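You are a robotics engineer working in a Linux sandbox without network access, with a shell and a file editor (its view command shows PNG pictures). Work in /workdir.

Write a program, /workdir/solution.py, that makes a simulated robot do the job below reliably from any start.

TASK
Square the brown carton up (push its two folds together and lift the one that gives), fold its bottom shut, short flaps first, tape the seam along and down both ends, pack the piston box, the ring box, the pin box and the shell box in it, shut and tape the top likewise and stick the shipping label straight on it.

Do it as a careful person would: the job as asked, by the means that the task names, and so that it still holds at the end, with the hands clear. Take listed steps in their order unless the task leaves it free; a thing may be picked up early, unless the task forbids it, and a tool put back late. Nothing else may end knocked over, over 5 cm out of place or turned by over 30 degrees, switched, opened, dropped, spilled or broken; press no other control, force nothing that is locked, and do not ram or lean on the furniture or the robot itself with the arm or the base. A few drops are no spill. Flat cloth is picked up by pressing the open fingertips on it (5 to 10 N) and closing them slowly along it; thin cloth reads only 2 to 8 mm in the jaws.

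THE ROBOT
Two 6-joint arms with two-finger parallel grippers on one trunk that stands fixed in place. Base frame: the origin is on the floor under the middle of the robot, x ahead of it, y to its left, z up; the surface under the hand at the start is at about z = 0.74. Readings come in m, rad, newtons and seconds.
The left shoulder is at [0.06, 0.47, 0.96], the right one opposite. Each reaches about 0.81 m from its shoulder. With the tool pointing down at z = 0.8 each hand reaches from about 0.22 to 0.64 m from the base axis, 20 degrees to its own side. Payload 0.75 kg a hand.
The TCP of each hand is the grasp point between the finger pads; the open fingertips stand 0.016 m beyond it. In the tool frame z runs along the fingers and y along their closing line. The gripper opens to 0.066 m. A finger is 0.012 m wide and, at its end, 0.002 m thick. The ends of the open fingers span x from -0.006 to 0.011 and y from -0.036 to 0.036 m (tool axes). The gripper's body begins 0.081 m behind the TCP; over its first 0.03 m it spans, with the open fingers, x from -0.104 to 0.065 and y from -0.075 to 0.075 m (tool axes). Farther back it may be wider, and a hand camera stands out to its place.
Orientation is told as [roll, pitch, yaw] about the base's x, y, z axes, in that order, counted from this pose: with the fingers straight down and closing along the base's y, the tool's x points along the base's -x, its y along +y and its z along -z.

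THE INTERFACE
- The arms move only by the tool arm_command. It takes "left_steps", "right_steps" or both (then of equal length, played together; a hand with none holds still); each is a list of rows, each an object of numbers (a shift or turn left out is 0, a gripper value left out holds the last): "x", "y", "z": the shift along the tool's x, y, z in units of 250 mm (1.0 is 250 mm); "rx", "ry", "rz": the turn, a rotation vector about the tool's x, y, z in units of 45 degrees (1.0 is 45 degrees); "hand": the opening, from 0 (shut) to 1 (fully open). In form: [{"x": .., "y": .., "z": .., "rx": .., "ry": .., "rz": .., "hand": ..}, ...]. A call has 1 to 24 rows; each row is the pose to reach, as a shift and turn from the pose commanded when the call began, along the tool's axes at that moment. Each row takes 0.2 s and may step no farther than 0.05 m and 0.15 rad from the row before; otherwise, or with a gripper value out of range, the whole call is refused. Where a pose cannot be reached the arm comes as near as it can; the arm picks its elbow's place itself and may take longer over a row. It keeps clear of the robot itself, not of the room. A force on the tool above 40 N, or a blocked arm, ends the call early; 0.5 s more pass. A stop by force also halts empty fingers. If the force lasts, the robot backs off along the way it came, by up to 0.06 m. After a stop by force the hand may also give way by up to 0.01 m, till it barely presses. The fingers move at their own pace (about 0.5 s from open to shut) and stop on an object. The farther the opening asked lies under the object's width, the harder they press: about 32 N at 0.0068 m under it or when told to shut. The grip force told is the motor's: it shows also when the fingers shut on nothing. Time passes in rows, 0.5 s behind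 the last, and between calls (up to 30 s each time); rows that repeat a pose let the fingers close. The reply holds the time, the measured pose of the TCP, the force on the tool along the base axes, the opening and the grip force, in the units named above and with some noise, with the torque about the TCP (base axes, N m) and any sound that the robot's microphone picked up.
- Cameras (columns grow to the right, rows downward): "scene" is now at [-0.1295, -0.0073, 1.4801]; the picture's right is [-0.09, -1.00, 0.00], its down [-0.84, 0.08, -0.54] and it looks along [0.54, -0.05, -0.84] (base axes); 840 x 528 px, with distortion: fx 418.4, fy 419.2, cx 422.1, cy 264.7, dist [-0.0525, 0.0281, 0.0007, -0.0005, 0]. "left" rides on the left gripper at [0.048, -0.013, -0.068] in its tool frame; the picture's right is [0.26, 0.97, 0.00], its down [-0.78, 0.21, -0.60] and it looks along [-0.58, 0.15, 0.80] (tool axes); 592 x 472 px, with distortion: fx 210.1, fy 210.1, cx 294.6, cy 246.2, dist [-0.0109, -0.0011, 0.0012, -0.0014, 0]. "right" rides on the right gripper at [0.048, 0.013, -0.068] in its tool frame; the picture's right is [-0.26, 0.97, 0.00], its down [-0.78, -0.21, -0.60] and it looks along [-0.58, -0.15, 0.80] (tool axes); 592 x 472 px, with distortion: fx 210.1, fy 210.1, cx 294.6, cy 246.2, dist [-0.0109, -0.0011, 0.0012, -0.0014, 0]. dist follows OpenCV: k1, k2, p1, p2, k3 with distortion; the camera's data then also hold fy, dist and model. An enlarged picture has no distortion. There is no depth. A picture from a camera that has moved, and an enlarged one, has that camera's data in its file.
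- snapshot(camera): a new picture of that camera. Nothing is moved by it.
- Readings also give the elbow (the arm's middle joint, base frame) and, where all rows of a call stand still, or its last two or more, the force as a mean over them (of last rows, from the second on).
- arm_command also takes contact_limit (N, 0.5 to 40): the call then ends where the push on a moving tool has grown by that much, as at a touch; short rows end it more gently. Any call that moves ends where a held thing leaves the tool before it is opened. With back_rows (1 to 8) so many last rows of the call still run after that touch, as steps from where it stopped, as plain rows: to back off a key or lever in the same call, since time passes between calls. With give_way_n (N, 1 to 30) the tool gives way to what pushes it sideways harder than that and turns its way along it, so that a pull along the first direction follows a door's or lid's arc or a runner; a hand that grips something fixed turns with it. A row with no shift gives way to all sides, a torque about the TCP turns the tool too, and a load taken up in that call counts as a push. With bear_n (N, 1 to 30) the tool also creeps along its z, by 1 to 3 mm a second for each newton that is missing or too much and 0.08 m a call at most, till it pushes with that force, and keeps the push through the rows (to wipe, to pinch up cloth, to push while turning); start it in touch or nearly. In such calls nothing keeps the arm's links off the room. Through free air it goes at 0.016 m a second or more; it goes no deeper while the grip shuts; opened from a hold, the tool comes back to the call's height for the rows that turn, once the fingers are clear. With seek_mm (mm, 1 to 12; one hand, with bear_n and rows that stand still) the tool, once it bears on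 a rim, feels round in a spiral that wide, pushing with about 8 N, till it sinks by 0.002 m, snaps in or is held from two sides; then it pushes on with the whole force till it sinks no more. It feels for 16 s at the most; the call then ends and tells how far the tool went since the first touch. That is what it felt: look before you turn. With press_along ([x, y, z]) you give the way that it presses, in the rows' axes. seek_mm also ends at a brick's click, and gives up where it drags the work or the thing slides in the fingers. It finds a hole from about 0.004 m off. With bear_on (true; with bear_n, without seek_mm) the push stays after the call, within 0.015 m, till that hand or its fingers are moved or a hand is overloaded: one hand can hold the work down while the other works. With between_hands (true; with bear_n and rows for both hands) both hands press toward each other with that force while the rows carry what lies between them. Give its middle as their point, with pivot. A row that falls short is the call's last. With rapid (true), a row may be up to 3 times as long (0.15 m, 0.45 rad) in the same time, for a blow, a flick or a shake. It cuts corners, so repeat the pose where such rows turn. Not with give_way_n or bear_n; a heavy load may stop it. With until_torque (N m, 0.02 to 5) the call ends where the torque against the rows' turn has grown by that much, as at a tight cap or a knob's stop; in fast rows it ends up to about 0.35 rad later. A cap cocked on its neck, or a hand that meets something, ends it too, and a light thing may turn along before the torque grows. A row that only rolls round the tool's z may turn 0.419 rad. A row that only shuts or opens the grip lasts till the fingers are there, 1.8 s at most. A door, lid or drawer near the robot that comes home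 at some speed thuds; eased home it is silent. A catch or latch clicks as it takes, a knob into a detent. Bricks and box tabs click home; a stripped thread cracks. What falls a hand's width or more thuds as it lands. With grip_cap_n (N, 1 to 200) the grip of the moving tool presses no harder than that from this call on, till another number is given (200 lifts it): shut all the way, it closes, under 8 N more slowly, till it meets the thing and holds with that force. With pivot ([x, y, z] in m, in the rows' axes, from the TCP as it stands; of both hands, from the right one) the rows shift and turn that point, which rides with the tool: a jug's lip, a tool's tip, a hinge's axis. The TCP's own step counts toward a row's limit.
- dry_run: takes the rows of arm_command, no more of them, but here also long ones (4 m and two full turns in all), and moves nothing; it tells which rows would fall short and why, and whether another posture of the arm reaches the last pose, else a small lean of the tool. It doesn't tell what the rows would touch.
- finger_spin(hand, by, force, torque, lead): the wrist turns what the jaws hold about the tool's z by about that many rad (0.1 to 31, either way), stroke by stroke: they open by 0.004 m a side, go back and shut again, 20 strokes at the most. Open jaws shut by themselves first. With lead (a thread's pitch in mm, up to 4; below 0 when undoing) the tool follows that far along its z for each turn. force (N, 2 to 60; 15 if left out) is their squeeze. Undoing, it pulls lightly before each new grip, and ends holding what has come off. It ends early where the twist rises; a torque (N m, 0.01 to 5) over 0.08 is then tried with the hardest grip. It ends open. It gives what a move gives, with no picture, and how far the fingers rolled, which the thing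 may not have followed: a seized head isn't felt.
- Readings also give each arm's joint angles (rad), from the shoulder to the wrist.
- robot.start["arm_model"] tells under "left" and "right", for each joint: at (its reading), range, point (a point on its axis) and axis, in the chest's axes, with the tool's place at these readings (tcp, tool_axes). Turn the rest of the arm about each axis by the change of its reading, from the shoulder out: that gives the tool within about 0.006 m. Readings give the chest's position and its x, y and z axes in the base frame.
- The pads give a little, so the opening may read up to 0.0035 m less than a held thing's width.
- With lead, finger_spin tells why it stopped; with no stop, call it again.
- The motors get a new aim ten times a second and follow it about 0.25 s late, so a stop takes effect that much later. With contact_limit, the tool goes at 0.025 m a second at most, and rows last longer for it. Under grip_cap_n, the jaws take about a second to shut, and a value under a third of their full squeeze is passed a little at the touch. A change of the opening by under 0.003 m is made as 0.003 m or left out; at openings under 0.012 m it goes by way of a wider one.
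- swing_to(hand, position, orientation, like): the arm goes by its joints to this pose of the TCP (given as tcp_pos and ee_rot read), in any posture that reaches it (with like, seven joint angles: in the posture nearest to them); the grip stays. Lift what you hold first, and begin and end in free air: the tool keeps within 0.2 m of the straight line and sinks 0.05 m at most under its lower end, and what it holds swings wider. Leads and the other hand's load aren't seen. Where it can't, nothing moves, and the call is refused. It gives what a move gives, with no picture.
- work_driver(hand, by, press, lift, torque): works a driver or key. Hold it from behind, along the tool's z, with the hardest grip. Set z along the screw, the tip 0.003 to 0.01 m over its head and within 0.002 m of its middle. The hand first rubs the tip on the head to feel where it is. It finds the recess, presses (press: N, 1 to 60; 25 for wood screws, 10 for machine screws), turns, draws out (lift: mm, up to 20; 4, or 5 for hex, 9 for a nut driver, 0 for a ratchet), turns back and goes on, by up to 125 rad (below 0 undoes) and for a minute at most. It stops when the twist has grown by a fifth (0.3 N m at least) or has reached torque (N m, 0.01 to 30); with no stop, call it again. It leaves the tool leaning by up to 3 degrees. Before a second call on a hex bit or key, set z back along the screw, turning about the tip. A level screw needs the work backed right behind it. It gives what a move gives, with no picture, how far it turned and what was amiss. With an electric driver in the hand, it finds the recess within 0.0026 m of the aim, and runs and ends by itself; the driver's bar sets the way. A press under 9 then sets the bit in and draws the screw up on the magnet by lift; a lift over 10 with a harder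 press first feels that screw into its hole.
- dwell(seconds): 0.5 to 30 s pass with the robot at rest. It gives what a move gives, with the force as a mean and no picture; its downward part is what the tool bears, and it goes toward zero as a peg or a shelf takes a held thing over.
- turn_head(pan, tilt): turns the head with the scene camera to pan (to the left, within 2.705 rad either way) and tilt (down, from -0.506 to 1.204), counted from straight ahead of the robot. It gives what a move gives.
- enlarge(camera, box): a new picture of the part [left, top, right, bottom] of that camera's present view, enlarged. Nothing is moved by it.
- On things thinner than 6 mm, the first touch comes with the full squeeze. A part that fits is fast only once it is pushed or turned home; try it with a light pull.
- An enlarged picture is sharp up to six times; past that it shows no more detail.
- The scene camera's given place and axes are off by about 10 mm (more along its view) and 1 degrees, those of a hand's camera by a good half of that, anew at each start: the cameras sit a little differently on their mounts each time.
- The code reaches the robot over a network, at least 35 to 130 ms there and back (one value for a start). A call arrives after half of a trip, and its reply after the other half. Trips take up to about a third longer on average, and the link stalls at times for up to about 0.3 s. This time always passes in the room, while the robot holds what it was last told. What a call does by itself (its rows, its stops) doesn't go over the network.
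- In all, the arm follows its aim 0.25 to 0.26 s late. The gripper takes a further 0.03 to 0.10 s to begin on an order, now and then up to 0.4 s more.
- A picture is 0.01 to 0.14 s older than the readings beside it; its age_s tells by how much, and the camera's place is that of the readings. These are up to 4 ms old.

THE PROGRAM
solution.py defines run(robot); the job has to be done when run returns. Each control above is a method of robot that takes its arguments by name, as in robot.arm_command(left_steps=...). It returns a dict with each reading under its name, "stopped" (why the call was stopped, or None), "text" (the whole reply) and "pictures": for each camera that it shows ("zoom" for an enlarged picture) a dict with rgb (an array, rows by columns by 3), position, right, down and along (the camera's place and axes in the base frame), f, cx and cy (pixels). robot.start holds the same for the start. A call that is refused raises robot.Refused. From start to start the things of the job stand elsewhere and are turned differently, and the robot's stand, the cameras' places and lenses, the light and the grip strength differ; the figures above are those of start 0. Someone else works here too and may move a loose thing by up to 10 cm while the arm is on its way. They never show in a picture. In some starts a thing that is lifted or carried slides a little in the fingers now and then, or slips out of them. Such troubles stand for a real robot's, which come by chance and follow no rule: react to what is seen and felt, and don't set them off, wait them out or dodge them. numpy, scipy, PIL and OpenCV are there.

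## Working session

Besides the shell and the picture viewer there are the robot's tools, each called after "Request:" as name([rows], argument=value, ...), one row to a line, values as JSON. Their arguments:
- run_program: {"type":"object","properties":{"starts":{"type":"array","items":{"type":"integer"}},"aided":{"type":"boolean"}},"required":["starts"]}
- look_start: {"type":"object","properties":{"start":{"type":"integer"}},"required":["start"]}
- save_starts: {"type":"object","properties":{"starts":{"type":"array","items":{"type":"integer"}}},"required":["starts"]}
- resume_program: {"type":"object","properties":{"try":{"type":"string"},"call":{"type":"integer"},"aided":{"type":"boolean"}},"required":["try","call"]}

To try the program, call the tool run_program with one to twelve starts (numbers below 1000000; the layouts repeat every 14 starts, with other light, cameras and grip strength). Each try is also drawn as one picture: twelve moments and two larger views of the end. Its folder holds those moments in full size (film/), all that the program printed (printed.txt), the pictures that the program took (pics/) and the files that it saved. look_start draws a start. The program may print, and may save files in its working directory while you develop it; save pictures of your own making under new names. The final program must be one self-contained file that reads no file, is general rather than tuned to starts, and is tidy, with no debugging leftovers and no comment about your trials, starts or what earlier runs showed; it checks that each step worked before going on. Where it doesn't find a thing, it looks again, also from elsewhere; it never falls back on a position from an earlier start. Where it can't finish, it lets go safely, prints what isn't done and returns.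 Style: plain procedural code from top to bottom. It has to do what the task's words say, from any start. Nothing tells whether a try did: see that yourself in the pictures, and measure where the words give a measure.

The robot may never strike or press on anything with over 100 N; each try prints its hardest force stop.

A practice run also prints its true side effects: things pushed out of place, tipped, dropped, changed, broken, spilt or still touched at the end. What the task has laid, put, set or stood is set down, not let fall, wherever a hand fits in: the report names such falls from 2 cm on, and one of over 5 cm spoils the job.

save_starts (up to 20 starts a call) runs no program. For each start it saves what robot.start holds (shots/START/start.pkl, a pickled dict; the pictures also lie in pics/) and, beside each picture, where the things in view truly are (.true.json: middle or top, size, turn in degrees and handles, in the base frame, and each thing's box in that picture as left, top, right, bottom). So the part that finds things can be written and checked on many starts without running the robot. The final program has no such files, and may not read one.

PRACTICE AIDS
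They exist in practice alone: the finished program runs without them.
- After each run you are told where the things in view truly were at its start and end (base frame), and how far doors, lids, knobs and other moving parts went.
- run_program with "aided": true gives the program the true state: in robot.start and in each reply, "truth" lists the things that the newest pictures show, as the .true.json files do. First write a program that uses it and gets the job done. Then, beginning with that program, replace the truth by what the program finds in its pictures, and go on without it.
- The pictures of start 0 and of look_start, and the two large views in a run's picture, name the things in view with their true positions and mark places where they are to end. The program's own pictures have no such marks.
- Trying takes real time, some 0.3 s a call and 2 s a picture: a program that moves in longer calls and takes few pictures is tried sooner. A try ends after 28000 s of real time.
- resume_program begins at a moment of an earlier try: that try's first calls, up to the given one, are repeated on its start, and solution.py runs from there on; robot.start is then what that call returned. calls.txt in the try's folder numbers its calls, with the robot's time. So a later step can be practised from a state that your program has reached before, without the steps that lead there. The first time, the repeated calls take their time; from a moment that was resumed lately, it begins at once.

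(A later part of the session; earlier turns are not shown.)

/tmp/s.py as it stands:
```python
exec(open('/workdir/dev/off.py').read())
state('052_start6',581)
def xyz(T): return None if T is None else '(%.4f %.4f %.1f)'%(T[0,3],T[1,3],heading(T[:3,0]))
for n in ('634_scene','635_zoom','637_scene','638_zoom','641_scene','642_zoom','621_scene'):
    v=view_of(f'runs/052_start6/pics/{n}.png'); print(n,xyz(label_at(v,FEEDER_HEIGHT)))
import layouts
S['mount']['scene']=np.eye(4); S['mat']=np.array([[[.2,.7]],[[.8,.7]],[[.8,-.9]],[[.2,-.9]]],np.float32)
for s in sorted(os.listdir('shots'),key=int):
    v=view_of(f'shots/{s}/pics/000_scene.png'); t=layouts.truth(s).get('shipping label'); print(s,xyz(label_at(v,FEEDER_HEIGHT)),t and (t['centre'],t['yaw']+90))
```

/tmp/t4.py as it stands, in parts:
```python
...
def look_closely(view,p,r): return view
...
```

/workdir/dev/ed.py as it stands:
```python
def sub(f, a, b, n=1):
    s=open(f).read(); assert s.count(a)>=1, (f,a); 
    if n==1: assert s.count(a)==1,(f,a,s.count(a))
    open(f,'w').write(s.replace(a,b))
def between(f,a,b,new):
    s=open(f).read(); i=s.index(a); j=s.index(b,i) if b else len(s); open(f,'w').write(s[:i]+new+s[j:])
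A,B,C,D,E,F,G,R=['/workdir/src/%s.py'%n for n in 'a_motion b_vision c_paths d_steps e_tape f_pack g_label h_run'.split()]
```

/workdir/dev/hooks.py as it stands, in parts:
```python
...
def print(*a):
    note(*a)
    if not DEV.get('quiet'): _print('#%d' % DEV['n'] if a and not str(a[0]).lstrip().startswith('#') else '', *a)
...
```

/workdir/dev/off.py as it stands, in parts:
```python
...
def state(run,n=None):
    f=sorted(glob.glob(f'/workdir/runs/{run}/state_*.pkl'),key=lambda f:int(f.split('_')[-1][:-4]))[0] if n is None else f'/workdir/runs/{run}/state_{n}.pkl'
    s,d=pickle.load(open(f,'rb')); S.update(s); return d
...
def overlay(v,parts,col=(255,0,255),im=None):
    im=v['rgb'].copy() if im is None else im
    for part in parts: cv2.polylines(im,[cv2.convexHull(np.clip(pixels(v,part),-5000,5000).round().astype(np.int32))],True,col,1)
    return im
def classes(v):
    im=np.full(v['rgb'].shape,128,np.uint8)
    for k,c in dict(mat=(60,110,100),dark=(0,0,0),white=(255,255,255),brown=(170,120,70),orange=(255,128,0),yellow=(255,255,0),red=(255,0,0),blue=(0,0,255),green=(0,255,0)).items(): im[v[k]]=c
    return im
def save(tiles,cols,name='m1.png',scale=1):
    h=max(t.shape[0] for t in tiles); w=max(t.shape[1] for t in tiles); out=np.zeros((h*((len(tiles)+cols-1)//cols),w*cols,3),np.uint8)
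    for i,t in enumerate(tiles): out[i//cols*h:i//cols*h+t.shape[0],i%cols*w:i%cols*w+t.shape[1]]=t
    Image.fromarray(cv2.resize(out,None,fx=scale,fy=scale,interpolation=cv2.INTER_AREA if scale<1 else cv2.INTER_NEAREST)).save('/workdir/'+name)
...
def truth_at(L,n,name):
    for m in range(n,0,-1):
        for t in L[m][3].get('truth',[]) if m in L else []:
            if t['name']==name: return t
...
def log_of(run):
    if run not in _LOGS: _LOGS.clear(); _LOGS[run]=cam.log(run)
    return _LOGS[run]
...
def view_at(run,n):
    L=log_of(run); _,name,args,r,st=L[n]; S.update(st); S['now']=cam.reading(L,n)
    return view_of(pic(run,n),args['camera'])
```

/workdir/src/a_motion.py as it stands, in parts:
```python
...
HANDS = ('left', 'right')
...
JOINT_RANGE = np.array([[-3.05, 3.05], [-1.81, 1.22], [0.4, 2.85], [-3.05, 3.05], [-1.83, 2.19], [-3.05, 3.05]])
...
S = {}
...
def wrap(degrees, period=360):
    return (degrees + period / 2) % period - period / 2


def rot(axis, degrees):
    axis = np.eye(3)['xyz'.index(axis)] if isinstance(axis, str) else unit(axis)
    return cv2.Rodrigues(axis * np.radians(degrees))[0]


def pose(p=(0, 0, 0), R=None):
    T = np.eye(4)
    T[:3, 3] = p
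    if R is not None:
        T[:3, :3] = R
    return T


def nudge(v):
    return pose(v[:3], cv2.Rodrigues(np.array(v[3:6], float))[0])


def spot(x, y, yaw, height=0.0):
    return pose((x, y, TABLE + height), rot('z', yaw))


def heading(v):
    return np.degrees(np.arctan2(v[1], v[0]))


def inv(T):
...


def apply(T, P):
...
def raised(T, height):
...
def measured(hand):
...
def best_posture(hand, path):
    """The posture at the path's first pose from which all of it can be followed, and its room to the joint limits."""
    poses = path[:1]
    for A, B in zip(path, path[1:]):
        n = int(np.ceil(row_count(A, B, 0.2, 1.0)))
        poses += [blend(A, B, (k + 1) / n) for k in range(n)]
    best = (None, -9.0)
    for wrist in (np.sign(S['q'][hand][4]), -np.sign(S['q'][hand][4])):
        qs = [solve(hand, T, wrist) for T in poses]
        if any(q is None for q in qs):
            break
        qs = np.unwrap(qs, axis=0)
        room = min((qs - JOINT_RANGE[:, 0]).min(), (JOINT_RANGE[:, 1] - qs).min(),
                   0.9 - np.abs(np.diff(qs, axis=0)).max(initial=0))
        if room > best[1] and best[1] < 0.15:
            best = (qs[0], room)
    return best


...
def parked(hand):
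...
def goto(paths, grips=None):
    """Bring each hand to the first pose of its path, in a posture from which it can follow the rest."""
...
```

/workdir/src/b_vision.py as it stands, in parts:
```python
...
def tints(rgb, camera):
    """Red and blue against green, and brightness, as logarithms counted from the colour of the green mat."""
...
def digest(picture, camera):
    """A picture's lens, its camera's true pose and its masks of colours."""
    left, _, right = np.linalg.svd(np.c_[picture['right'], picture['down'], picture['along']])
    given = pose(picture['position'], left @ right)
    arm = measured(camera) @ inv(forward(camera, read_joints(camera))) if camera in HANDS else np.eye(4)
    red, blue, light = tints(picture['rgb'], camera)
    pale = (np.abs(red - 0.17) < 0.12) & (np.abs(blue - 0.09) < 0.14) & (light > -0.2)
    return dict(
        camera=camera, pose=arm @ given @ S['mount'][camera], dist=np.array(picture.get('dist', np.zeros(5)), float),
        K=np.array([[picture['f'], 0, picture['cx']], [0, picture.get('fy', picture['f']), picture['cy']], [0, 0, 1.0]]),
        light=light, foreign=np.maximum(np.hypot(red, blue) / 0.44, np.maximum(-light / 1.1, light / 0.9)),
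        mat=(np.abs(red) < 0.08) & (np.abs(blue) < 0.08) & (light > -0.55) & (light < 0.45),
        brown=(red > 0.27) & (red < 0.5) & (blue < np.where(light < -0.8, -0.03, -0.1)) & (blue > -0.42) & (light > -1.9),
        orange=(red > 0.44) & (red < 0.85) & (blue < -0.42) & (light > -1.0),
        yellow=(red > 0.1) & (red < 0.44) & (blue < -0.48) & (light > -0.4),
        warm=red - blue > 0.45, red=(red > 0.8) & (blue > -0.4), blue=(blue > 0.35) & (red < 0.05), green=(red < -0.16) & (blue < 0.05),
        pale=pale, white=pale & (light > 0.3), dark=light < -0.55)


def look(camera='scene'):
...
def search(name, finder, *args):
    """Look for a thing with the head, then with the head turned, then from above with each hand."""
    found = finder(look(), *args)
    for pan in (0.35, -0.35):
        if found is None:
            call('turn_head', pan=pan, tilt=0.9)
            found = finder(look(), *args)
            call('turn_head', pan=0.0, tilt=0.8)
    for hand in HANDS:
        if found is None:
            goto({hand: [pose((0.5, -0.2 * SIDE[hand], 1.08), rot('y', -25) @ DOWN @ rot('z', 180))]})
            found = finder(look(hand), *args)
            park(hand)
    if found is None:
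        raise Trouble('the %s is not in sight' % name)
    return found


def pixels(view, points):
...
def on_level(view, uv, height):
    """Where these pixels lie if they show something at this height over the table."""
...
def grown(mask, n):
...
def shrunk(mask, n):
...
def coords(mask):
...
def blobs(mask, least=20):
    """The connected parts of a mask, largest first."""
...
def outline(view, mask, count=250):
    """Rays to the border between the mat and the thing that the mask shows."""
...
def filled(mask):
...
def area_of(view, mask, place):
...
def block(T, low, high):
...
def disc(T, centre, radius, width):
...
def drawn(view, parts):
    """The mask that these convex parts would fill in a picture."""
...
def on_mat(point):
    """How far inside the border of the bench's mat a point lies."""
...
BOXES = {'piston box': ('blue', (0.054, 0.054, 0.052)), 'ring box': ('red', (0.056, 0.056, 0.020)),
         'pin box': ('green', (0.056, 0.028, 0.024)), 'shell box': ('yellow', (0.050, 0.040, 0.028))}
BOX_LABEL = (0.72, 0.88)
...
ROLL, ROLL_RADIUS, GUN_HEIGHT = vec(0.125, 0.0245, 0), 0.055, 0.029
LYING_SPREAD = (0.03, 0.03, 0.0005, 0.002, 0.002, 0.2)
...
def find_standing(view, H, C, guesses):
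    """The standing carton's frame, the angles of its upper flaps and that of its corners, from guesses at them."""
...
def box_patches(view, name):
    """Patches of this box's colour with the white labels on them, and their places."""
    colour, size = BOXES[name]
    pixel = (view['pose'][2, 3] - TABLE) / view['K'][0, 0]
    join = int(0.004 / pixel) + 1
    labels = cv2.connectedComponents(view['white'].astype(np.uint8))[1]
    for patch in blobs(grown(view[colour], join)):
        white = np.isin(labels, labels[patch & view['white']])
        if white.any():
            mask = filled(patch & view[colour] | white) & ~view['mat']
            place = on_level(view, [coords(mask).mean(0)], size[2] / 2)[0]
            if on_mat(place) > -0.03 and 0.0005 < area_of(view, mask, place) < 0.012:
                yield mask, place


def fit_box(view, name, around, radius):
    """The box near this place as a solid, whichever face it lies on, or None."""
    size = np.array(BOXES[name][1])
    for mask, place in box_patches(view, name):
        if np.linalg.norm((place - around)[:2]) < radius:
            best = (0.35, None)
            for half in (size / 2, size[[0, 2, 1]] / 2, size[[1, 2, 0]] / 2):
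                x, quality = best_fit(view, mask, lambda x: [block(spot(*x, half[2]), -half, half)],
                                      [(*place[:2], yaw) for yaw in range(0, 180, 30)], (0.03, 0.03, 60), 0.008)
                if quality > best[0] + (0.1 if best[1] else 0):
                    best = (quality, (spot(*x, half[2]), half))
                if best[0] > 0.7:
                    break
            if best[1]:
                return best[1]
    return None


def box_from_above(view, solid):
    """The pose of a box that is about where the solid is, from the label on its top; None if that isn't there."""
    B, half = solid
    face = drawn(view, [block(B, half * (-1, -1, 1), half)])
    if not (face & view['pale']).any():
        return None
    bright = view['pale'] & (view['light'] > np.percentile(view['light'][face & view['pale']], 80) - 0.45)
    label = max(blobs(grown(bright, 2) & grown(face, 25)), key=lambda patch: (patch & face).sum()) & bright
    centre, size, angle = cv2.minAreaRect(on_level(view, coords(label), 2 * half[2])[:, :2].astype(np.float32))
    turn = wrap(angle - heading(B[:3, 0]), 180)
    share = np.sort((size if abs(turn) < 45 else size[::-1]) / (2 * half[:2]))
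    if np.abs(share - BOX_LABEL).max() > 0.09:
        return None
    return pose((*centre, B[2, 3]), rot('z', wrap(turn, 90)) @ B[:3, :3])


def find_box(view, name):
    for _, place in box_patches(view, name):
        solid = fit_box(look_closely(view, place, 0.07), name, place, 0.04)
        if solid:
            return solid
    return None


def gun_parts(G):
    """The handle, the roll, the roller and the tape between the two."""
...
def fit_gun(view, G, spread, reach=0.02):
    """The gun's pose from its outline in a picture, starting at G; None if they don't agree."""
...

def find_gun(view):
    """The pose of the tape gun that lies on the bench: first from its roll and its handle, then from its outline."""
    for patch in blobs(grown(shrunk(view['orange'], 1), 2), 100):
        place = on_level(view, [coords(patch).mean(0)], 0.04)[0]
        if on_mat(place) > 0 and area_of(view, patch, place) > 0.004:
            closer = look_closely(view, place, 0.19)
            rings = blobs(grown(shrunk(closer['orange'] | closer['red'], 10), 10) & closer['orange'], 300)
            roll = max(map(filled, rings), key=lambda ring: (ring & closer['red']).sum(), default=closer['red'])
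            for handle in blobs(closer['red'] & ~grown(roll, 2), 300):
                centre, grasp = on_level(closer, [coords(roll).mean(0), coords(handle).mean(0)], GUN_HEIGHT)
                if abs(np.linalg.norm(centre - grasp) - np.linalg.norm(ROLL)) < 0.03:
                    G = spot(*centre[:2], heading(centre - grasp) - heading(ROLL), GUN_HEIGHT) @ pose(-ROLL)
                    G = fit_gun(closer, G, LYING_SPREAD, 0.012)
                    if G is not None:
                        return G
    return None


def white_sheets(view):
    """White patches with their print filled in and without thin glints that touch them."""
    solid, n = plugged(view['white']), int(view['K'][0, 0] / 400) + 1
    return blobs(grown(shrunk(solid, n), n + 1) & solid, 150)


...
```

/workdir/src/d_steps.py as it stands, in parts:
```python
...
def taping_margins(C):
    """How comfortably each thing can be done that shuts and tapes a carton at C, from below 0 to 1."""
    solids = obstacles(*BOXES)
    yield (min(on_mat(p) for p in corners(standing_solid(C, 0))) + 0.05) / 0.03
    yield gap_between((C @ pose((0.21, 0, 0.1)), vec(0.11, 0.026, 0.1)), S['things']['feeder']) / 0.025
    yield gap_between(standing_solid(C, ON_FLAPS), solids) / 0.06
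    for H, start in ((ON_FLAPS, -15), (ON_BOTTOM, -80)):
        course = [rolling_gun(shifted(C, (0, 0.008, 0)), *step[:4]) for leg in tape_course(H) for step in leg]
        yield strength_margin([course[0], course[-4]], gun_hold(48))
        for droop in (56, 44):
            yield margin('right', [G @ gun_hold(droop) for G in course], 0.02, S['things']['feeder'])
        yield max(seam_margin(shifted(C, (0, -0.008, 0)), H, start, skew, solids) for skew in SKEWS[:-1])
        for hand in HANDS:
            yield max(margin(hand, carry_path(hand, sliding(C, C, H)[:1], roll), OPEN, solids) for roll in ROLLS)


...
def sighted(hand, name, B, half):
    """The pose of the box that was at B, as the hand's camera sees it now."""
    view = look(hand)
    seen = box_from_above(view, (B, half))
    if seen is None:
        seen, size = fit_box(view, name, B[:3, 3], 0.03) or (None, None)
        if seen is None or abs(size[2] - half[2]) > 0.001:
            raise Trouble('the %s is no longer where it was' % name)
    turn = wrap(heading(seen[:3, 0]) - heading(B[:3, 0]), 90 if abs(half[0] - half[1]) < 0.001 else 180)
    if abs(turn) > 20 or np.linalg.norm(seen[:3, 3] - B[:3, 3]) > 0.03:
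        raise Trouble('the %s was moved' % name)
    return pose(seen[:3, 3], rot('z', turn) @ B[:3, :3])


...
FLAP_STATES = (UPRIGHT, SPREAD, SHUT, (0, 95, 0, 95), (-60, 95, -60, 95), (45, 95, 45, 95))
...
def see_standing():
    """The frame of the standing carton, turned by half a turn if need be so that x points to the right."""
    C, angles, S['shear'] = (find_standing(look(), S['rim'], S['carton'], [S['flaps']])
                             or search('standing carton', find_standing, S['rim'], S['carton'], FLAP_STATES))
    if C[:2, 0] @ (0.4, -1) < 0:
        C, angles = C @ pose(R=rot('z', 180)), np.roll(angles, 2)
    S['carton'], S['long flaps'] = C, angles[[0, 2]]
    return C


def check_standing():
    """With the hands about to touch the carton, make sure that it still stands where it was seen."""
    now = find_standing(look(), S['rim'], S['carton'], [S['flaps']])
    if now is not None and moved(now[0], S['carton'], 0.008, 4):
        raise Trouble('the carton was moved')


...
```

View /workdir/m1.png

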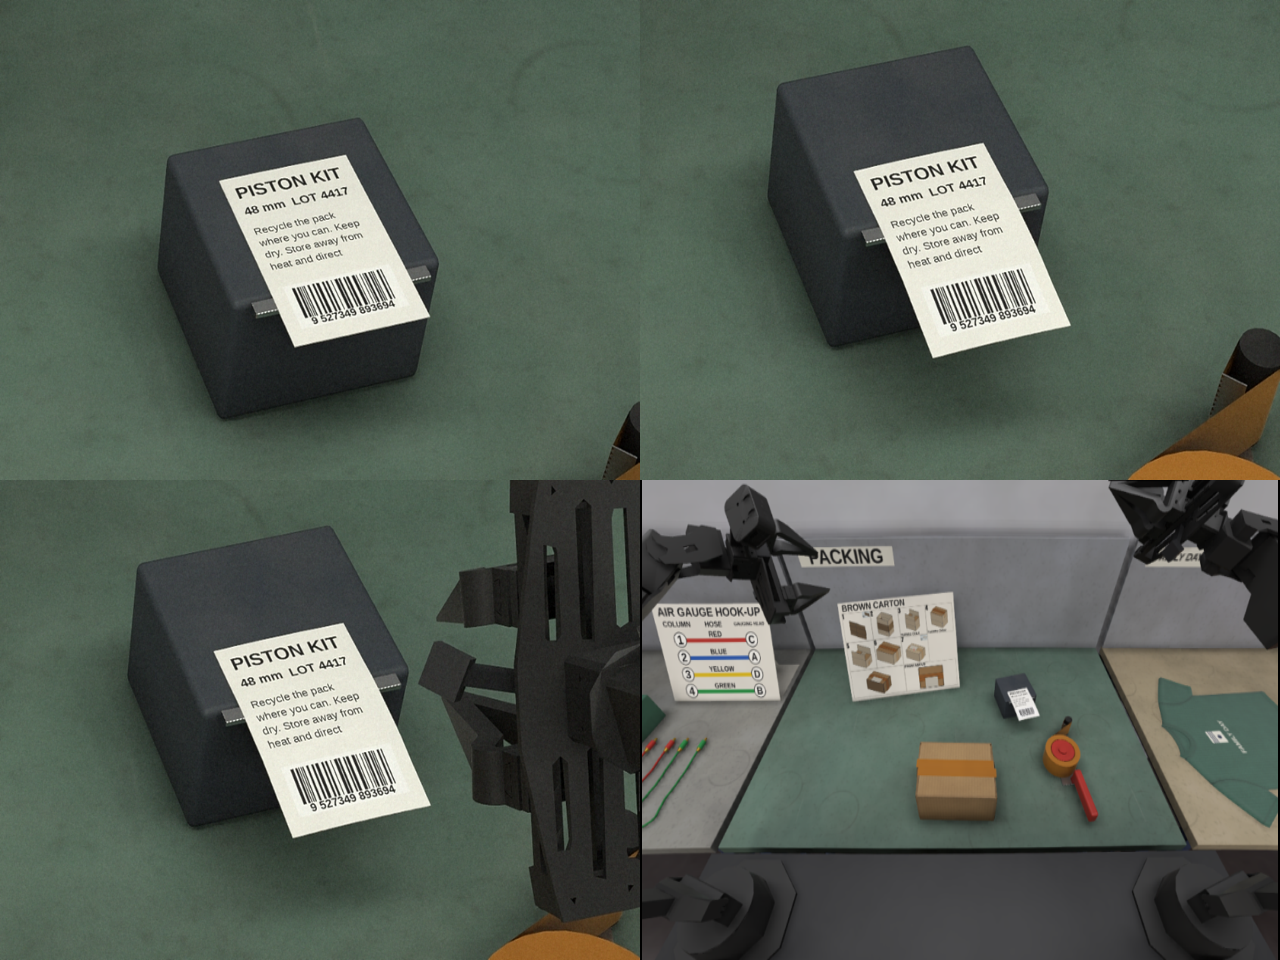

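```bash
cd /workdir && sed -n '/MARK 449/,$p' runs/058_start12/notes.txt | cut -c1-200; cat > /tmp/t6.py <<'E'
exec(open('/workdir/dev/off.py').read())
run='058_start12'; state(run,449); L=log_of(run)
ns=[m for m in range(520,604) if L[m][1] in('snapshot','enlarge')]
print([(m,L[m][1][:4],L[m][2].get('camera','')[:1]) for m in ns])
E
python3 /tmp/t6.py
```

```text
MARK 449 shut_and_tape  t=773
  #504 roll: heard: rip, rip, rip
  #505 roll: heard: rip
#505 leg roller [ 58  15 116] believed [ 63  -6 114] phi 268 side 2 twist -2 droop 53 [0.402, -0.06, 0.792] -44.0
  #507 roll: heard: rip, rip, rip, rip
#508 leg roller [-108   15  117] believed [-104   -1  117] phi 302 side 3 twist 0 droop 53 [0.402, -0.06, 0.792] -44.0
  #509 roll: heard: rip
#509 leg roller [-116   15   56] believed [-103   -2   70] phi 324 side 3 twist 2 droop 54 [0.402, -0.06, 0.792] -44.0
  #512 roll: heard: snap
shut and tape: the tape does not run all along the seam and down both ends
  #575 roll: heard: rip, snap, rip, snap, rip, rip
  #576 roll: heard: rip, rip
#576 leg roller [ 57  11 116] believed [ 63  -7 115] phi 268 side 1 twist -1 droop 54 [0.402, -0.06, 0.792] -44.0
  #578 roll: heard: rip, rip, rip, rip
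#579 leg roller [-108   10  115] believed [-103   -2  117] phi 302 side 1 twist 0 droop 53 [0.402, -0.06, 0.792] -44.0
  #580 roll: heard: rip, rip
#580 leg roller [-115   11   54] believed [-103   -1   69] phi 324 side 1 twist 1 droop 54 [0.402, -0.06, 0.792] -44.0
  #581 roll: heard: snap, rip, snap
#604 = btf=90 bw=93 ftf=90 ltf=97 rtf=95 rw=87 [0.402, -0.06, 0.792] -44.0 90
MARK 604 tidy_gun  t=1091
MARK 606 lay_label  t=1091
  #628 take_label STOPPED: stopped in row 8 (right hand): the held thing left the tool; the commanded pose is now the
lay label: the arms were stopped: stopped in row 8 (right hand): the held thing left the tool; the commanded pose is now the measured one
lay label: the label is not in the hand
lay label: the label is not in the hand
lay label: the label is not in the hand
Not done: stick the label on, check the label.
[(524, 'snap', 's'), (525, 'enla', 's'), (526, 'snap', 's'), (527, 'enla', 's'), (530, 'snap', 'l'), (531, 'snap', 'r'), (534, 'snap', 's'), (535, 'enla', 's'), (536, 'snap', 's'), (537, 'enla', 's'), (540, 'snap', 'l'), (541, 'snap', 'r'), (544, 'snap', 's'), (545, 'enla', 's'), (546, 'snap', 's'), (547, 'enla', 's'), (548, 'snap', 's'), (549, 'enla', 's'), (551, 'snap', 's'), (552, 'enla', 's'), (558, 'snap', 's'), (559, 'enla', 's'), (560, 'snap', 's'), (561, 'enla', 's'), (563, 'snap', 'r'), (569, 'snap', 's'), (570, 'enla', 's'), (572, 'snap', 's'), (573, 'enla', 's'), (587, 'snap', 's'), (588, 'enla', 's'), (595, 'snap', 's'), (596, 'enla', 's'), (597, 'snap', 's'), (598, 'enla', 's'), (601, 'snap', 'l'), (602, 'snap', 'r')]
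```

```bash
cd /workdir && cat > /tmp/t6.py <<'E'
exec(open('/workdir/dev/off.py').read())
run='058_start12'; state(run,449); L=log_of(run)
tiles=[view_at(run,n)['rgb'] for n in (527,530,531,598,601,602)]
save([cv2.resize(t,(592,472)) for t in tiles],3,scale=0.85)
E
python3 /tmp/t6.py; grep -h "leg roller\|roll:" runs/058_start15/notes.txt runs/058_start17/notes.txt runs/058_start10/notes.txt | cut -c1-130
```

```text
  #321 roll: heard: rip, rip, rip
  #322 roll: heard: rip, rip
#322 leg roller [ 56   4 189] believed [ 64  -2 189] phi 268 side -0 twist -2 droop 54 [0.273, -0.228, 0.866] -53.0
  #324 roll: heard: rip, rip, rip, rip
#325 leg roller [-99   5 190] believed [-100    1  192] phi 305 side -1 twist -1 droop 53 [0.274, -0.227, 0.866] -53.0
  #326 roll: heard: rip
#326 leg roller [-117    5  111] believed [-105    1  131] phi 323 side -1 twist -2 droop 53 [0.274, -0.227, 0.866] -53.0
  #327 roll: heard: snap
  #580 roll: heard: rip, snap, rip, snap, rip
  #581 roll: heard: rip, rip
#581 leg roller [ 59   0 116] believed [ 63  -3 117] phi 269 side -1 twist 0 droop 54 [0.413, -0.129, 0.792] -56.0
  #583 roll: heard: rip, rip, rip, rip
#584 leg roller [-100    3  116] believed [-101   -1  119] phi 304 side -0 twist 1 droop 54 [0.413, -0.129, 0.792] -56.0
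  #585 roll: heard: rip, snap, rip
#585 leg roller [-116    7   50] believed [-106    2   69] phi 324 side -1 twist 1 droop 54 [0.413, -0.129, 0.792] -56.0
  #586 roll: heard: snap
  #311 roll: heard: rip, rip
  #312 roll: heard: rip, rip
#312 leg roller [ 52  -7 189] believed [ 62  -3 194] phi 268 side 1 twist 0 droop 52 [0.299, -0.212, 0.866] -44.0
  #314 roll: heard: rip, rip, rip, rip
#315 leg roller [-101   -4  190] believed [-101    2  197] phi 304 side -0 twist -1 droop 50 [0.3, -0.212, 0.866] -44.0
  #316 roll: heard: rip
#316 leg roller [-122   -7  106] believed [-109    1  129] phi 323 side -2 twist -2 droop 49 [0.3, -0.211, 0.866] -44.0
  #318 roll: heard: snap
  #256 roll: heard: rip, rip, rip
  #257 roll: heard: rip
#257 leg roller [ 56  -7 190] believed [ 62  -3 188] phi 269 side -1 twist 1 droop 51 [0.308, -0.205, 0.866] -44.0
  #259 roll: heard: rip, rip, rip, rip
#260 leg roller [-112   -7  187] believed [-104   -1  190] phi 304 side -1 twist -1 droop 51 [0.308, -0.204, 0.866] -44.0
  #261 roll: heard: rip, rip
#261 leg roller [-116   -9  118] believed [-104    0  132] phi 328 side -2 twist -1 droop 50 [0.308, -0.204, 0.866] -44.0
  #262 roll: heard: snap
```

View /workdir/m1.png

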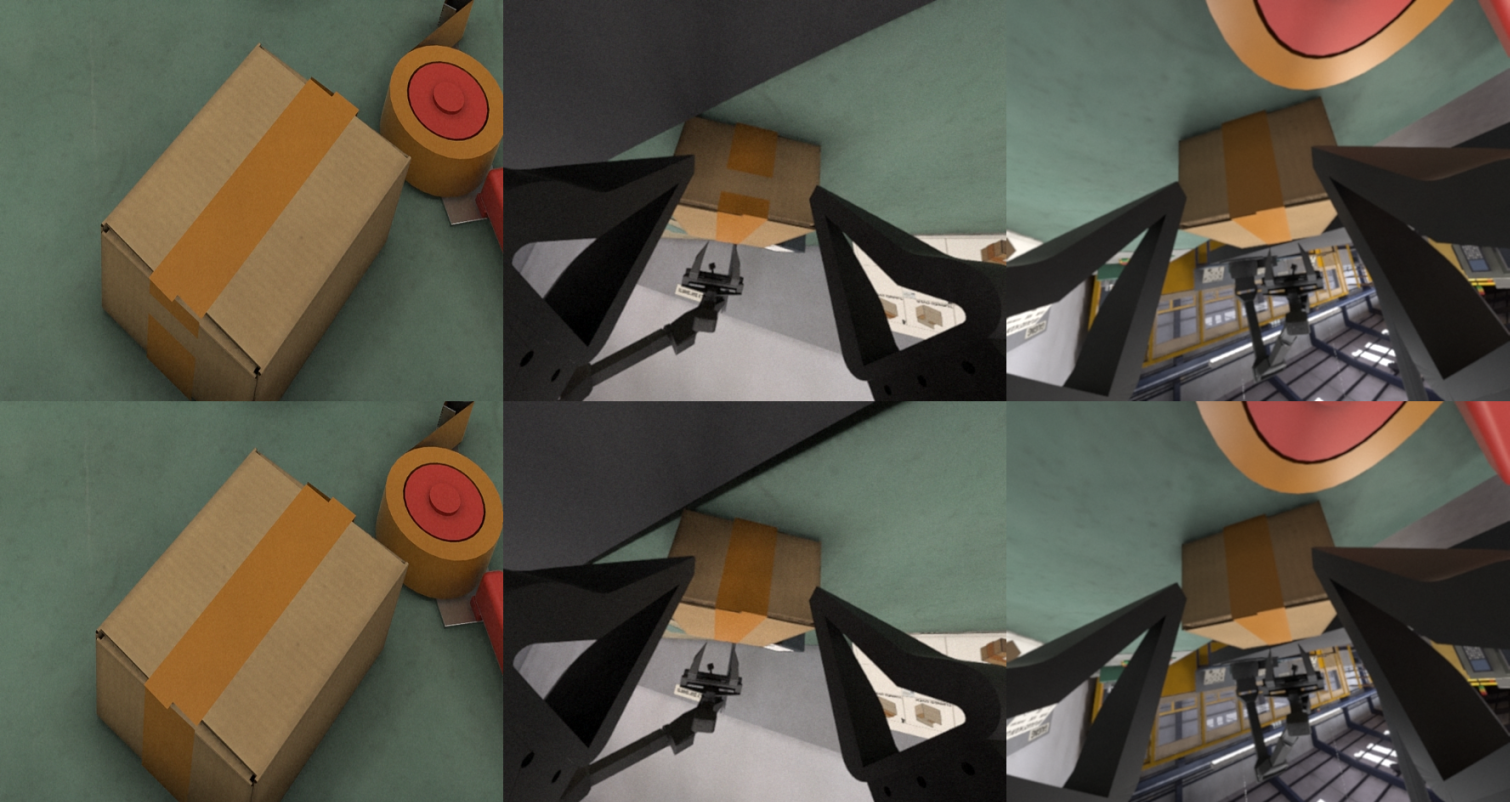

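```bash
cd /workdir && cat runs/058_start22/notes.txt runs/058_start9/notes.txt | cut -c1-150; cat > /tmp/t7.py <<'E'
exec(open('/workdir/dev/off.py').read())
tiles=[]
for run in ('058_start22','058_start9'):
    state(run); L=log_of(run)
    ns=[m for m in sorted(L) if L[m][1]=='snapshot' and L[m][2]['camera']!='scene' and m>75]
    print(run,ns)
    v=view_at(run,ns[-1]); tiles+=[v['rgb'],classes(v)]
    ns=[m for m in sorted(L) if L[m][1]=='snapshot' and L[m][2]['camera']=='scene' and m>70]
    v=view_at(run,ns[0]); tiles+=[cv2.resize(v['rgb'][100:336,250:546],None,fx=2,fy=2,interpolation=cv2.INTER_NEAREST)]
save(tiles,3,scale=0.85)
E
python3 /tmp/t7.py
```

```text
MARK 5 calibrate  t=5
MARK 70 clear_bench  t=133
shift box: the piston box is no longer where it was
shift box: the piston box is no longer where it was
shift box: the piston box is no longer where it was
shift box: the piston box is no longer where it was
clear bench: shift box failed four times
shift box: the piston box is no longer where it was
shift box: the piston box is no longer where it was
shift box: the piston box is no longer where it was
shift box: the piston box is no longer where it was
clear bench: shift box failed four times
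shift box: the piston box is no longer where it was
shift box: the piston box is no longer where it was
shift box: the piston box is no longer where it was
shift box: the piston box is no longer where it was
clear bench: shift box failed four times
shift box: the piston box is no longer where it was
shift box: the piston box is no longer where it was
shift box: the piston box is no longer where it was
shift box: the piston box is no longer where it was
clear bench: shift box failed four times
Not done: make room, square the carton up, stand it on its top, shut and tape the bottom, put the tape gun down, turn the carton over, open its top, p
MARK 5 calibrate  t=6
MARK 82 clear_bench  t=152
shift box: the piston box is no longer where it was
shift box: the piston box is no longer where it was
shift box: the piston box is no longer where it was
shift box: the piston box is no longer where it was
clear bench: shift box failed four times
shift box: the piston box is no longer where it was
shift box: the piston box is no longer where it was
shift box: the piston box is no longer where it was
shift box: the piston box is no longer where it was
clear bench: shift box failed four times
shift box: the piston box is no longer where it was
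shift box: the piston box is no longer where it was
shift box: the piston box is no longer where it was
shift box: the piston box is no longer where it was
clear bench: shift box failed four times
shift box: the piston box is no longer where it was
shift box: the piston box is no longer where it was
shift box: the piston box is no longer where it was
shift box: the piston box is no longer where it was
clear bench: shift box failed four times
Not done: make room, square the carton up, stand it on its top, shut and tape the bottom, put the tape gun down, turn the carton over, open its top, p
058_start22 [90, 92, 114, 116, 137, 139, 162, 164, 171, 173, 180, 182, 189, 191, 212, 214, 221, 223, 230, 232, 239, 241, 262, 264, 271, 273, 280, 282, 289, 291, 312, 314, 321, 323, 330, 332, 339, 341]
058_start9 [95, 111, 113, 133, 135, 159, 164, 175, 180, 191, 196, 207, 212, 227, 246, 251, 262, 267, 278, 283, 294, 299, 314, 333, 338, 349, 354, 365, 370, 381, 386, 401, 420, 425, 436, 441, 452, 457, 468, 473]
```

View /workdir/m1.png

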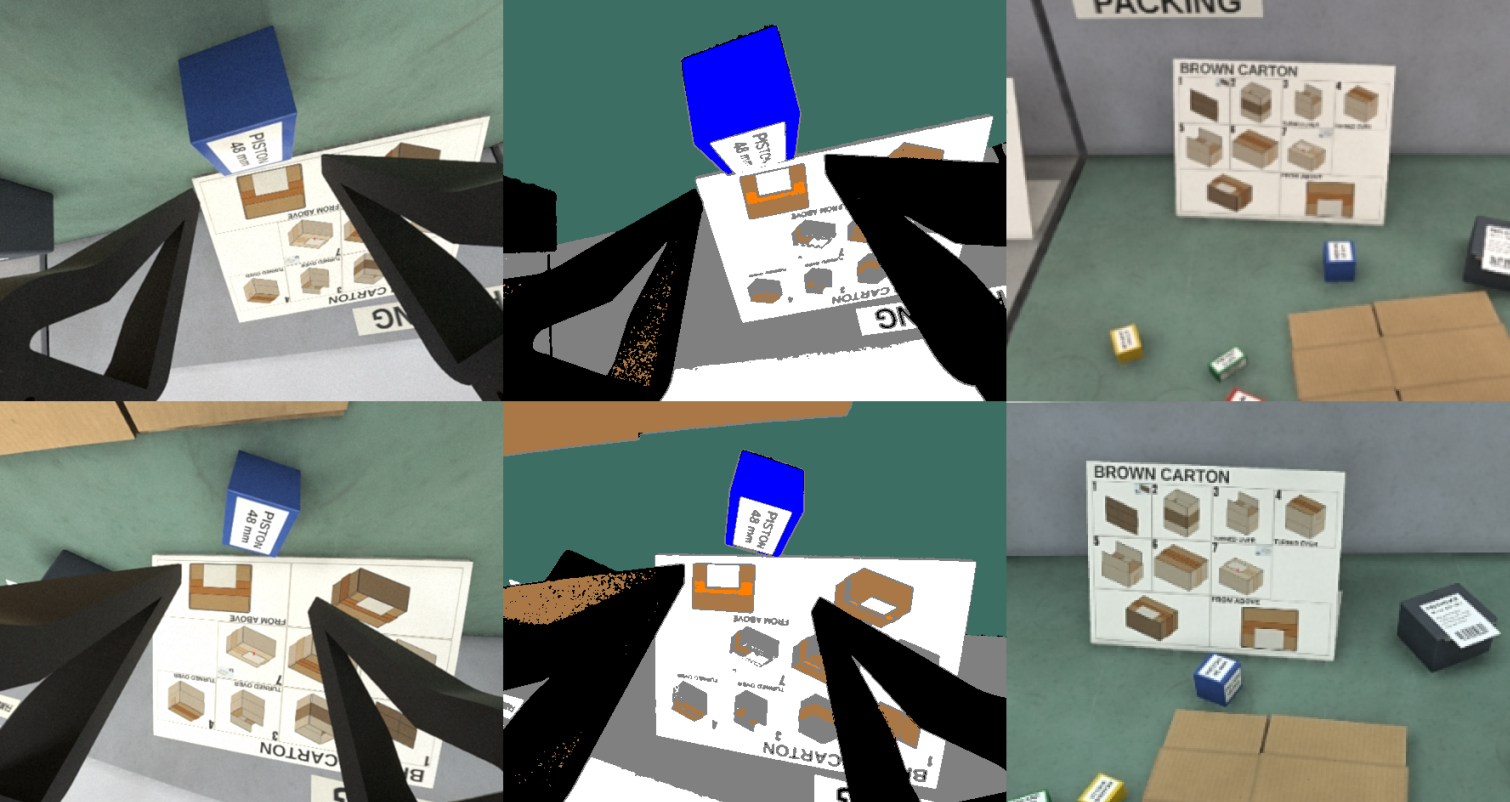

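```bash
cd /workdir && cat > /tmp/ed1.py <<'E'
exec(open('/workdir/dev/ed.py').read())
# --- joint range counted in the motors' own angles
sub(A,"""        qs = np.unwrap(qs, axis=0)
        room = min((qs - JOINT_RANGE[:, 0]).min(), (JOINT_RANGE[:, 1] - qs).min(),
                   0.9 - np.abs(np.diff(qs, axis=0)).max(initial=0))
""","""        qs = np.unwrap(qs, axis=0)
        low, high = JOINT_RANGE.T + S['offset'][hand]
        room = min((qs - low).min(), (high - qs).min(), 0.9 - np.abs(np.diff(qs, axis=0)).max(initial=0))
""")
# --- colours
sub(B,"""        warm=red - blue > 0.45, red=(red > 0.8) & (blue > -0.4), blue=(blue > 0.35) & (red < 0.05), green=(red < -0.16) & (blue < 0.05),
""","""        warm=red - blue > np.where(light > 0.35, 0.25, 0.45), pink=(red > 0.55) & (blue > -0.4), red=(red > 0.8) & (blue > -0.4),
        blue=(blue > 0.35) & (red < 0.05), green=(red < -0.16) & (blue < 0.05),
""")
sub(B,"then from above with each hand.","then from above with each idle hand.")
sub(B,"""    for hand in HANDS:
        if found is None:
            goto(""","""    for hand in HANDS:
        if found is None and parked(hand):
            goto(""")
# --- boxes
between(B,"    for patch in blobs(grown(view[colour], join)):","def fit_box",'''    found = []
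    for patch in blobs(grown(view[colour], join)):
        white = np.isin(labels, labels[patch & view['white']])
        place = on_level(view, [coords(patch).mean(0)], size[2] / 2)[0]
        merged = area_of(view, white, place) > 0.005
        if white.any():
            mask = filled(patch & view[colour] | white & ~merged) & ~view['mat']
            place = on_level(view, [coords(mask).mean(0)], size[2] / 2)[0] if mask.any() else place
            if on_mat(place) > -0.03 and 0.0005 < area_of(view, mask, place) < 0.012:
                found.append((merged, mask, place))
    return [item[1:] for item in sorted(found, key=lambda item: item[0])]


''')
between(B,"def box_from_above","def find_box",'''def box_from_above(view, name, B, half):
    """The pose of a box that is about at B, from the label on its top; None if that isn't there."""
    face = drawn(view, [block(B, half * (-1, -1, 1), half)])
    coloured = view[BOXES[name][0]] & grown(drawn(view, [block(B, -half, half)]), 25)
    if not (face & view['pale']).any() or not coloured.any():
        return None
    bright = view['pale'] & (view['light'] > np.percentile(view['light'][face & view['pale']], 80) - 0.45)
    for area in (grown(face, 25), filled(coloured)):
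        for patch in sorted(blobs(grown(bright & area, 2)), key=lambda patch: (patch & face).sum())[-1:]:
            points = on_level(view, coords(patch & bright & area), 2 * half[2])
            centre, size, angle = cv2.minAreaRect(points[:, :2].astype(np.float32))
            turn = wrap(angle - heading(B[:3, 0]), 180)
            share = np.sort((size if abs(turn) < 45 else size[::-1]) / (2 * half[:2]))
            if np.abs(share - BOX_LABEL).max() < 0.09:
                return pose((*centre, B[2, 3]), rot('z', wrap(turn, 90)) @ B[:3, :3])
    return None


''')
sub(D,"box_from_above(view, (B, half))","box_from_above(view, name, B, half)")
# --- gun
between(B,"def find_gun","def white_sheets",'''def handles(view):
    """Poses at which a lying gun would have a long red patch for its handle, each with the red seen at its hub."""
    for patch in blobs(shrunk(view['red'], 1), 40):
        centre, size, angle = cv2.minAreaRect(on_level(view, coords(patch), GUN_HEIGHT)[:, :2].astype(np.float32))
        if 0.085 < max(size) < 0.17 and min(size) < 0.055 and on_mat(centre) > -0.06:
            for turn in (0, 180):
                G = spot(*centre, angle + 90 * (size[0] < size[1]) + turn, GUN_HEIGHT)
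                hub = drawn(view, [disc(raised(G, 0.024), ROLL, 0.04, 0.001)])
                yield G, (hub & view['pink']).sum() / max(1, hub.sum())


def find_gun(view):
    """The pose of the tape gun that lies on the bench: first from its handle, then from its outline."""
    for G, hub in sorted(handles(view), key=lambda option: -option[1]):
        if hub > 0.1:
            G = fit_gun(look_closely(view, apply(G, (0.09, 0, 0)), 0.19), G, LYING_SPREAD, 0.02)
            if G is not None:
                return G
    return None


''')
sub(D,'''    C, angles, S['shear'] = (find_standing(look(), S['rim'], S['carton'], [S['flaps']])
                             or search('standing carton', find_standing, S['rim'], S['carton'], FLAP_STATES))
''','''    C, angles, S['shear'] = search('standing carton', find_standing, S['rim'], S['carton'], [S['flaps'], *FLAP_STATES])
''')
sub(D,"now = find_standing(look(), S['rim'], S['carton'], [S['flaps']])","now = find_standing(look(), S['rim'], S['carton'], [S['flaps'], *FLAP_STATES])")
E
python3 /tmp/ed1.py && cat > dev/guns.py <<'E'
"""find_gun / fit_gun on stored pictures against the truth"""
exec(open('/workdir/dev/off.py').read())
rng=np.random.default_rng(0); tiles=[]
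for run in sys.argv[1:]:
    state(run); L=log_of(run); out=[]; k=0
    for n in sorted(L):
        _,nm,args,r,st=L[n]
        if nm!='snapshot' or n<66: continue
        t=next((t for t in r.get('truth',[]) if t['name']=='red tape gun'),None)
        if t is None or t['centre'][2]>0.772: continue
        T=spot(*t['handles'][0][:2],t['yaw'],GUN_HEIGHT); v=None
        if args['camera']=='scene':
            if n+1 not in L or L[n+1][1]!='enlarge': continue
            v=view_at(run,n); c=np.reshape(L[n+1][2]['box'],(2,2)).mean(0)
            if np.linalg.norm(pixels(v,[apply(T,(0.11,0.01,0))])[0]-c)>30: continue
            z=view_at(run,n+1); look_closely=lambda *a:z; G=find_gun(v); tag='h'
        else:
            v=z=view_at(run,n); M=measured(args['camera']); look_closely=lambda *a:v
            if np.linalg.norm(M[:3,3]-apply(T,(0.038,0,0.12)))<0.03:
                G=fit_gun(v,T@nudge(np.r_[rng.normal(0,0.003,2),0,0,0,rng.normal(0,0.03)]),LYING_SPREAD,0.01); tag='R'
            elif abs(M[2,3]-1.08)<0.01 and abs(M[0,3]-0.5)<0.01: G=find_gun(v); tag='S'+args['camera'][0]
            else: continue
        if G is None: out.append('%s%d NONE'%(tag,n)); tiles.append(cv2.resize(overlay(z,gun_parts(T)),(480,380)))
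        else: out.append('%s %.0f,%.0f/%.0f'%(tag,*(apply(G,(0.038,0,0))-apply(T,(0.038,0,0)))[:2]*1000,wrap(heading(G[:3,0])-t['yaw'])))
    print(run,' | '.join(out))
if tiles: save(tiles[:12],4)
E
python3 dev/guns.py $(ls runs | grep '^05[78]') | cut -c1-330
```

```text
057_start0 R 13,3/1
057_start1 
057_start2 R 16,6/2 | R 17,6/2
057_start3 R 21,7/1
057_start4 R 10,5/1 | R 10,6/0 | R 10,6/1 | R 10,6/1 | R 10,5/1
057_start5 R 27,3/1
057_start7 h 3,-1/-0 | R 8,-1/1 | Sr -0,-0/-1 | Sr498 NONE
057_start8 
058_start10 h 3,4/0 | R 7,5/1 | h 2,5/0
058_start11 h 6,-0/1 | Sr 5,-3/2 | h 6,-0/1 | Sr 8,-3/3 | h 6,-0/1 | Sr 6,-3/2 | h 5,-1/0 | Sr 7,-3/2
058_start12 h -6,-2/-1 | R 1,2/0 | h -6,-1/-0 | R 1,3/1
058_start13 h -0,1/-0
058_start15 h -3,1/-0 | R 6,1/1 | R 8,1/1
058_start17 R 21,4/2 | R 20,5/1
058_start22 
058_start9 
```

```bash
cd /workdir && cat > /tmp/t8.py <<'E'
exec(open('/workdir/dev/off.py').read())
tiles=[]
for run in ('057_start5','057_start3','058_start17'):
    state(run); L=log_of(run)
    n=[m for m in sorted(L) if L[m][2].get('grip_cap_n')==10][0]
    g=n; n=max(m for m in L if m<n and L[m][1]=='snapshot')
    v=view_at(run,n); t=truth_at(L,n,'red tape gun'); T=spot(*t['handles'][0][:2],t['yaw'],GUN_HEIGHT)
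    G=fit_gun(v,T,LYING_SPREAD,0.01)
    im=overlay(v,gun_parts(T),(0,0,255)); im=overlay(v,gun_parts(G),(255,0,255),im)
    tiles+=[im,np.dstack([v['warm']*255]*3).astype(np.uint8)]
    S.update(L[g][4]); S['now']=L[g][3]; print(run,'grip at',apply(inv(T),measured('right')[:3,3]))
save(tiles,2,scale=0.8)
E
python3 /tmp/t8.py
```

```text
057_start5 grip at [ 0.073 -0.001  0.001]
057_start3 grip at [0.061 0.003 0.002]
058_start17 grip at [0.061 0.002 0.002]
```

View /workdir/m1.png

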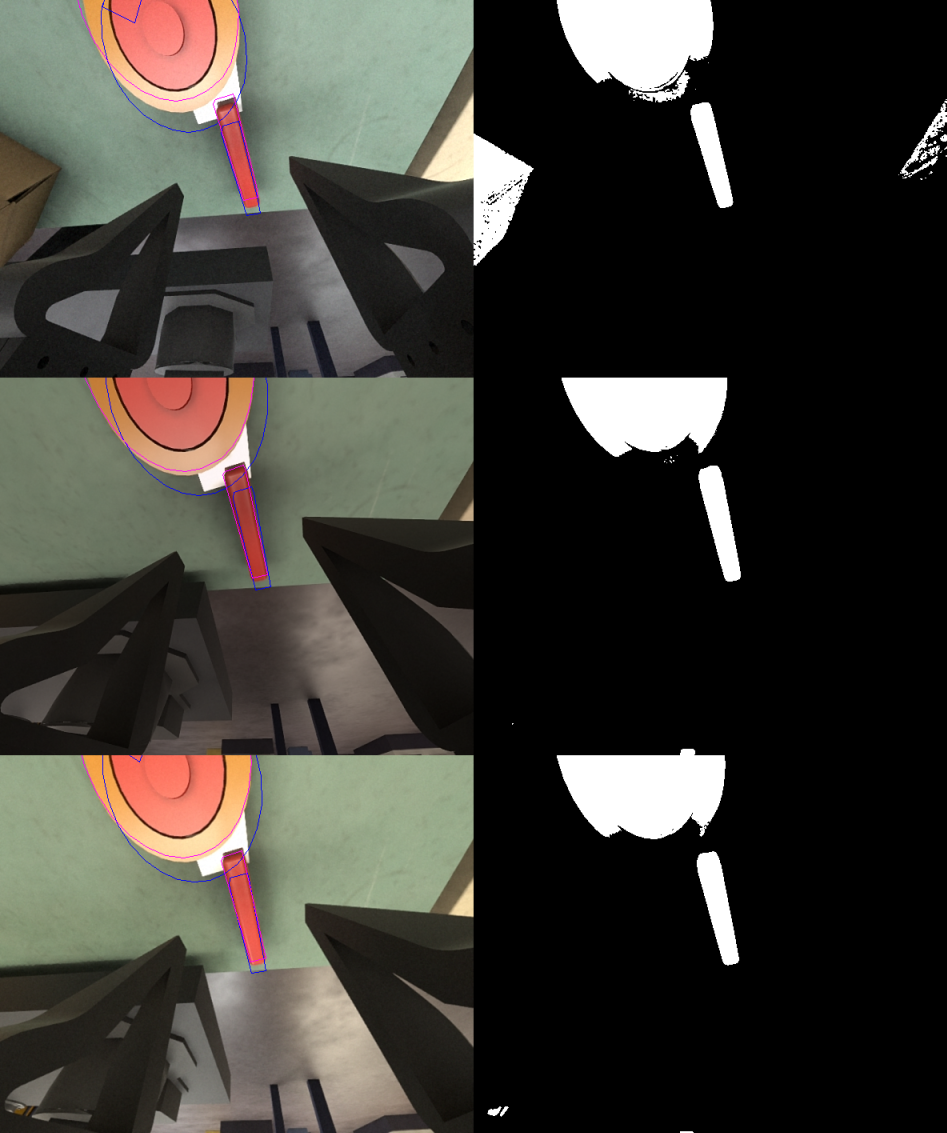

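```bash
cd /workdir && cat > /tmp/t8.py <<'E'
exec(open('/workdir/dev/off.py').read())
for run,pts in (('057_start5',((225,130),(270,128),(262,143),(292,110))),('057_start3',((225,110),(265,100),(265,130),(298,95))),('058_start17',((225,122),(265,110),(265,140),(298,100)))):
    state(run); L=log_of(run)
    n=[m for m in sorted(L) if L[m][2].get('grip_cap_n')==10][0]
    g=n; n=max(m for m in L if m<n and L[m][1]=='snapshot')
    v=view_at(run,n); t=tints(v['rgb'],'right'); print(run,S['mat tint']['right'],[(v['rgb'][y,x].tolist(),t[:,y,x].round(2).tolist()) for x,y in pts])
E
python3 /tmp/t8.py
```

```text
057_start5 [-0.135 -0.11   5.107] [([255, 219, 185], [0.2800000011920929, -0.05000000074505806, 0.3199999928474426]), ([255, 255, 255], [0.14000000059604645, 0.10999999940395355, 0.4399999976158142]), ([255, 253, 255], [0.14000000059604645, 0.11999999731779099, 0.46000000834465027]), ([254, 253, 253], [0.14000000059604645, 0.10999999940395355, 0.46000000834465027])]
057_start3 [-0.088 -0.173  4.891] [([223, 176, 142], [0.3199999928474426, -0.029999999329447746, 0.3199999928474426]), ([222, 174, 140], [0.3199999928474426, -0.03999999910593033, 0.3199999928474426]), ([253, 245, 244], [0.11999999731779099, 0.17000000178813934, 0.6399999856948853]), ([254, 246, 246], [0.11999999731779099, 0.17000000178813934, 0.6499999761581421])]
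058_start17 [-0.094 -0.195  5.156] [([254, 217, 163], [0.25, -0.07999999821186066, 0.25999999046325684]), ([254, 221, 165], [0.23000000417232513, -0.09000000357627869, 0.2800000011920929]), ([255, 254, 254], [0.10000000149011612, 0.1899999976158142, 0.4099999964237213]), ([255, 254, 255], [0.10000000149011612, 0.20000000298023224, 0.4099999964237213])]
```

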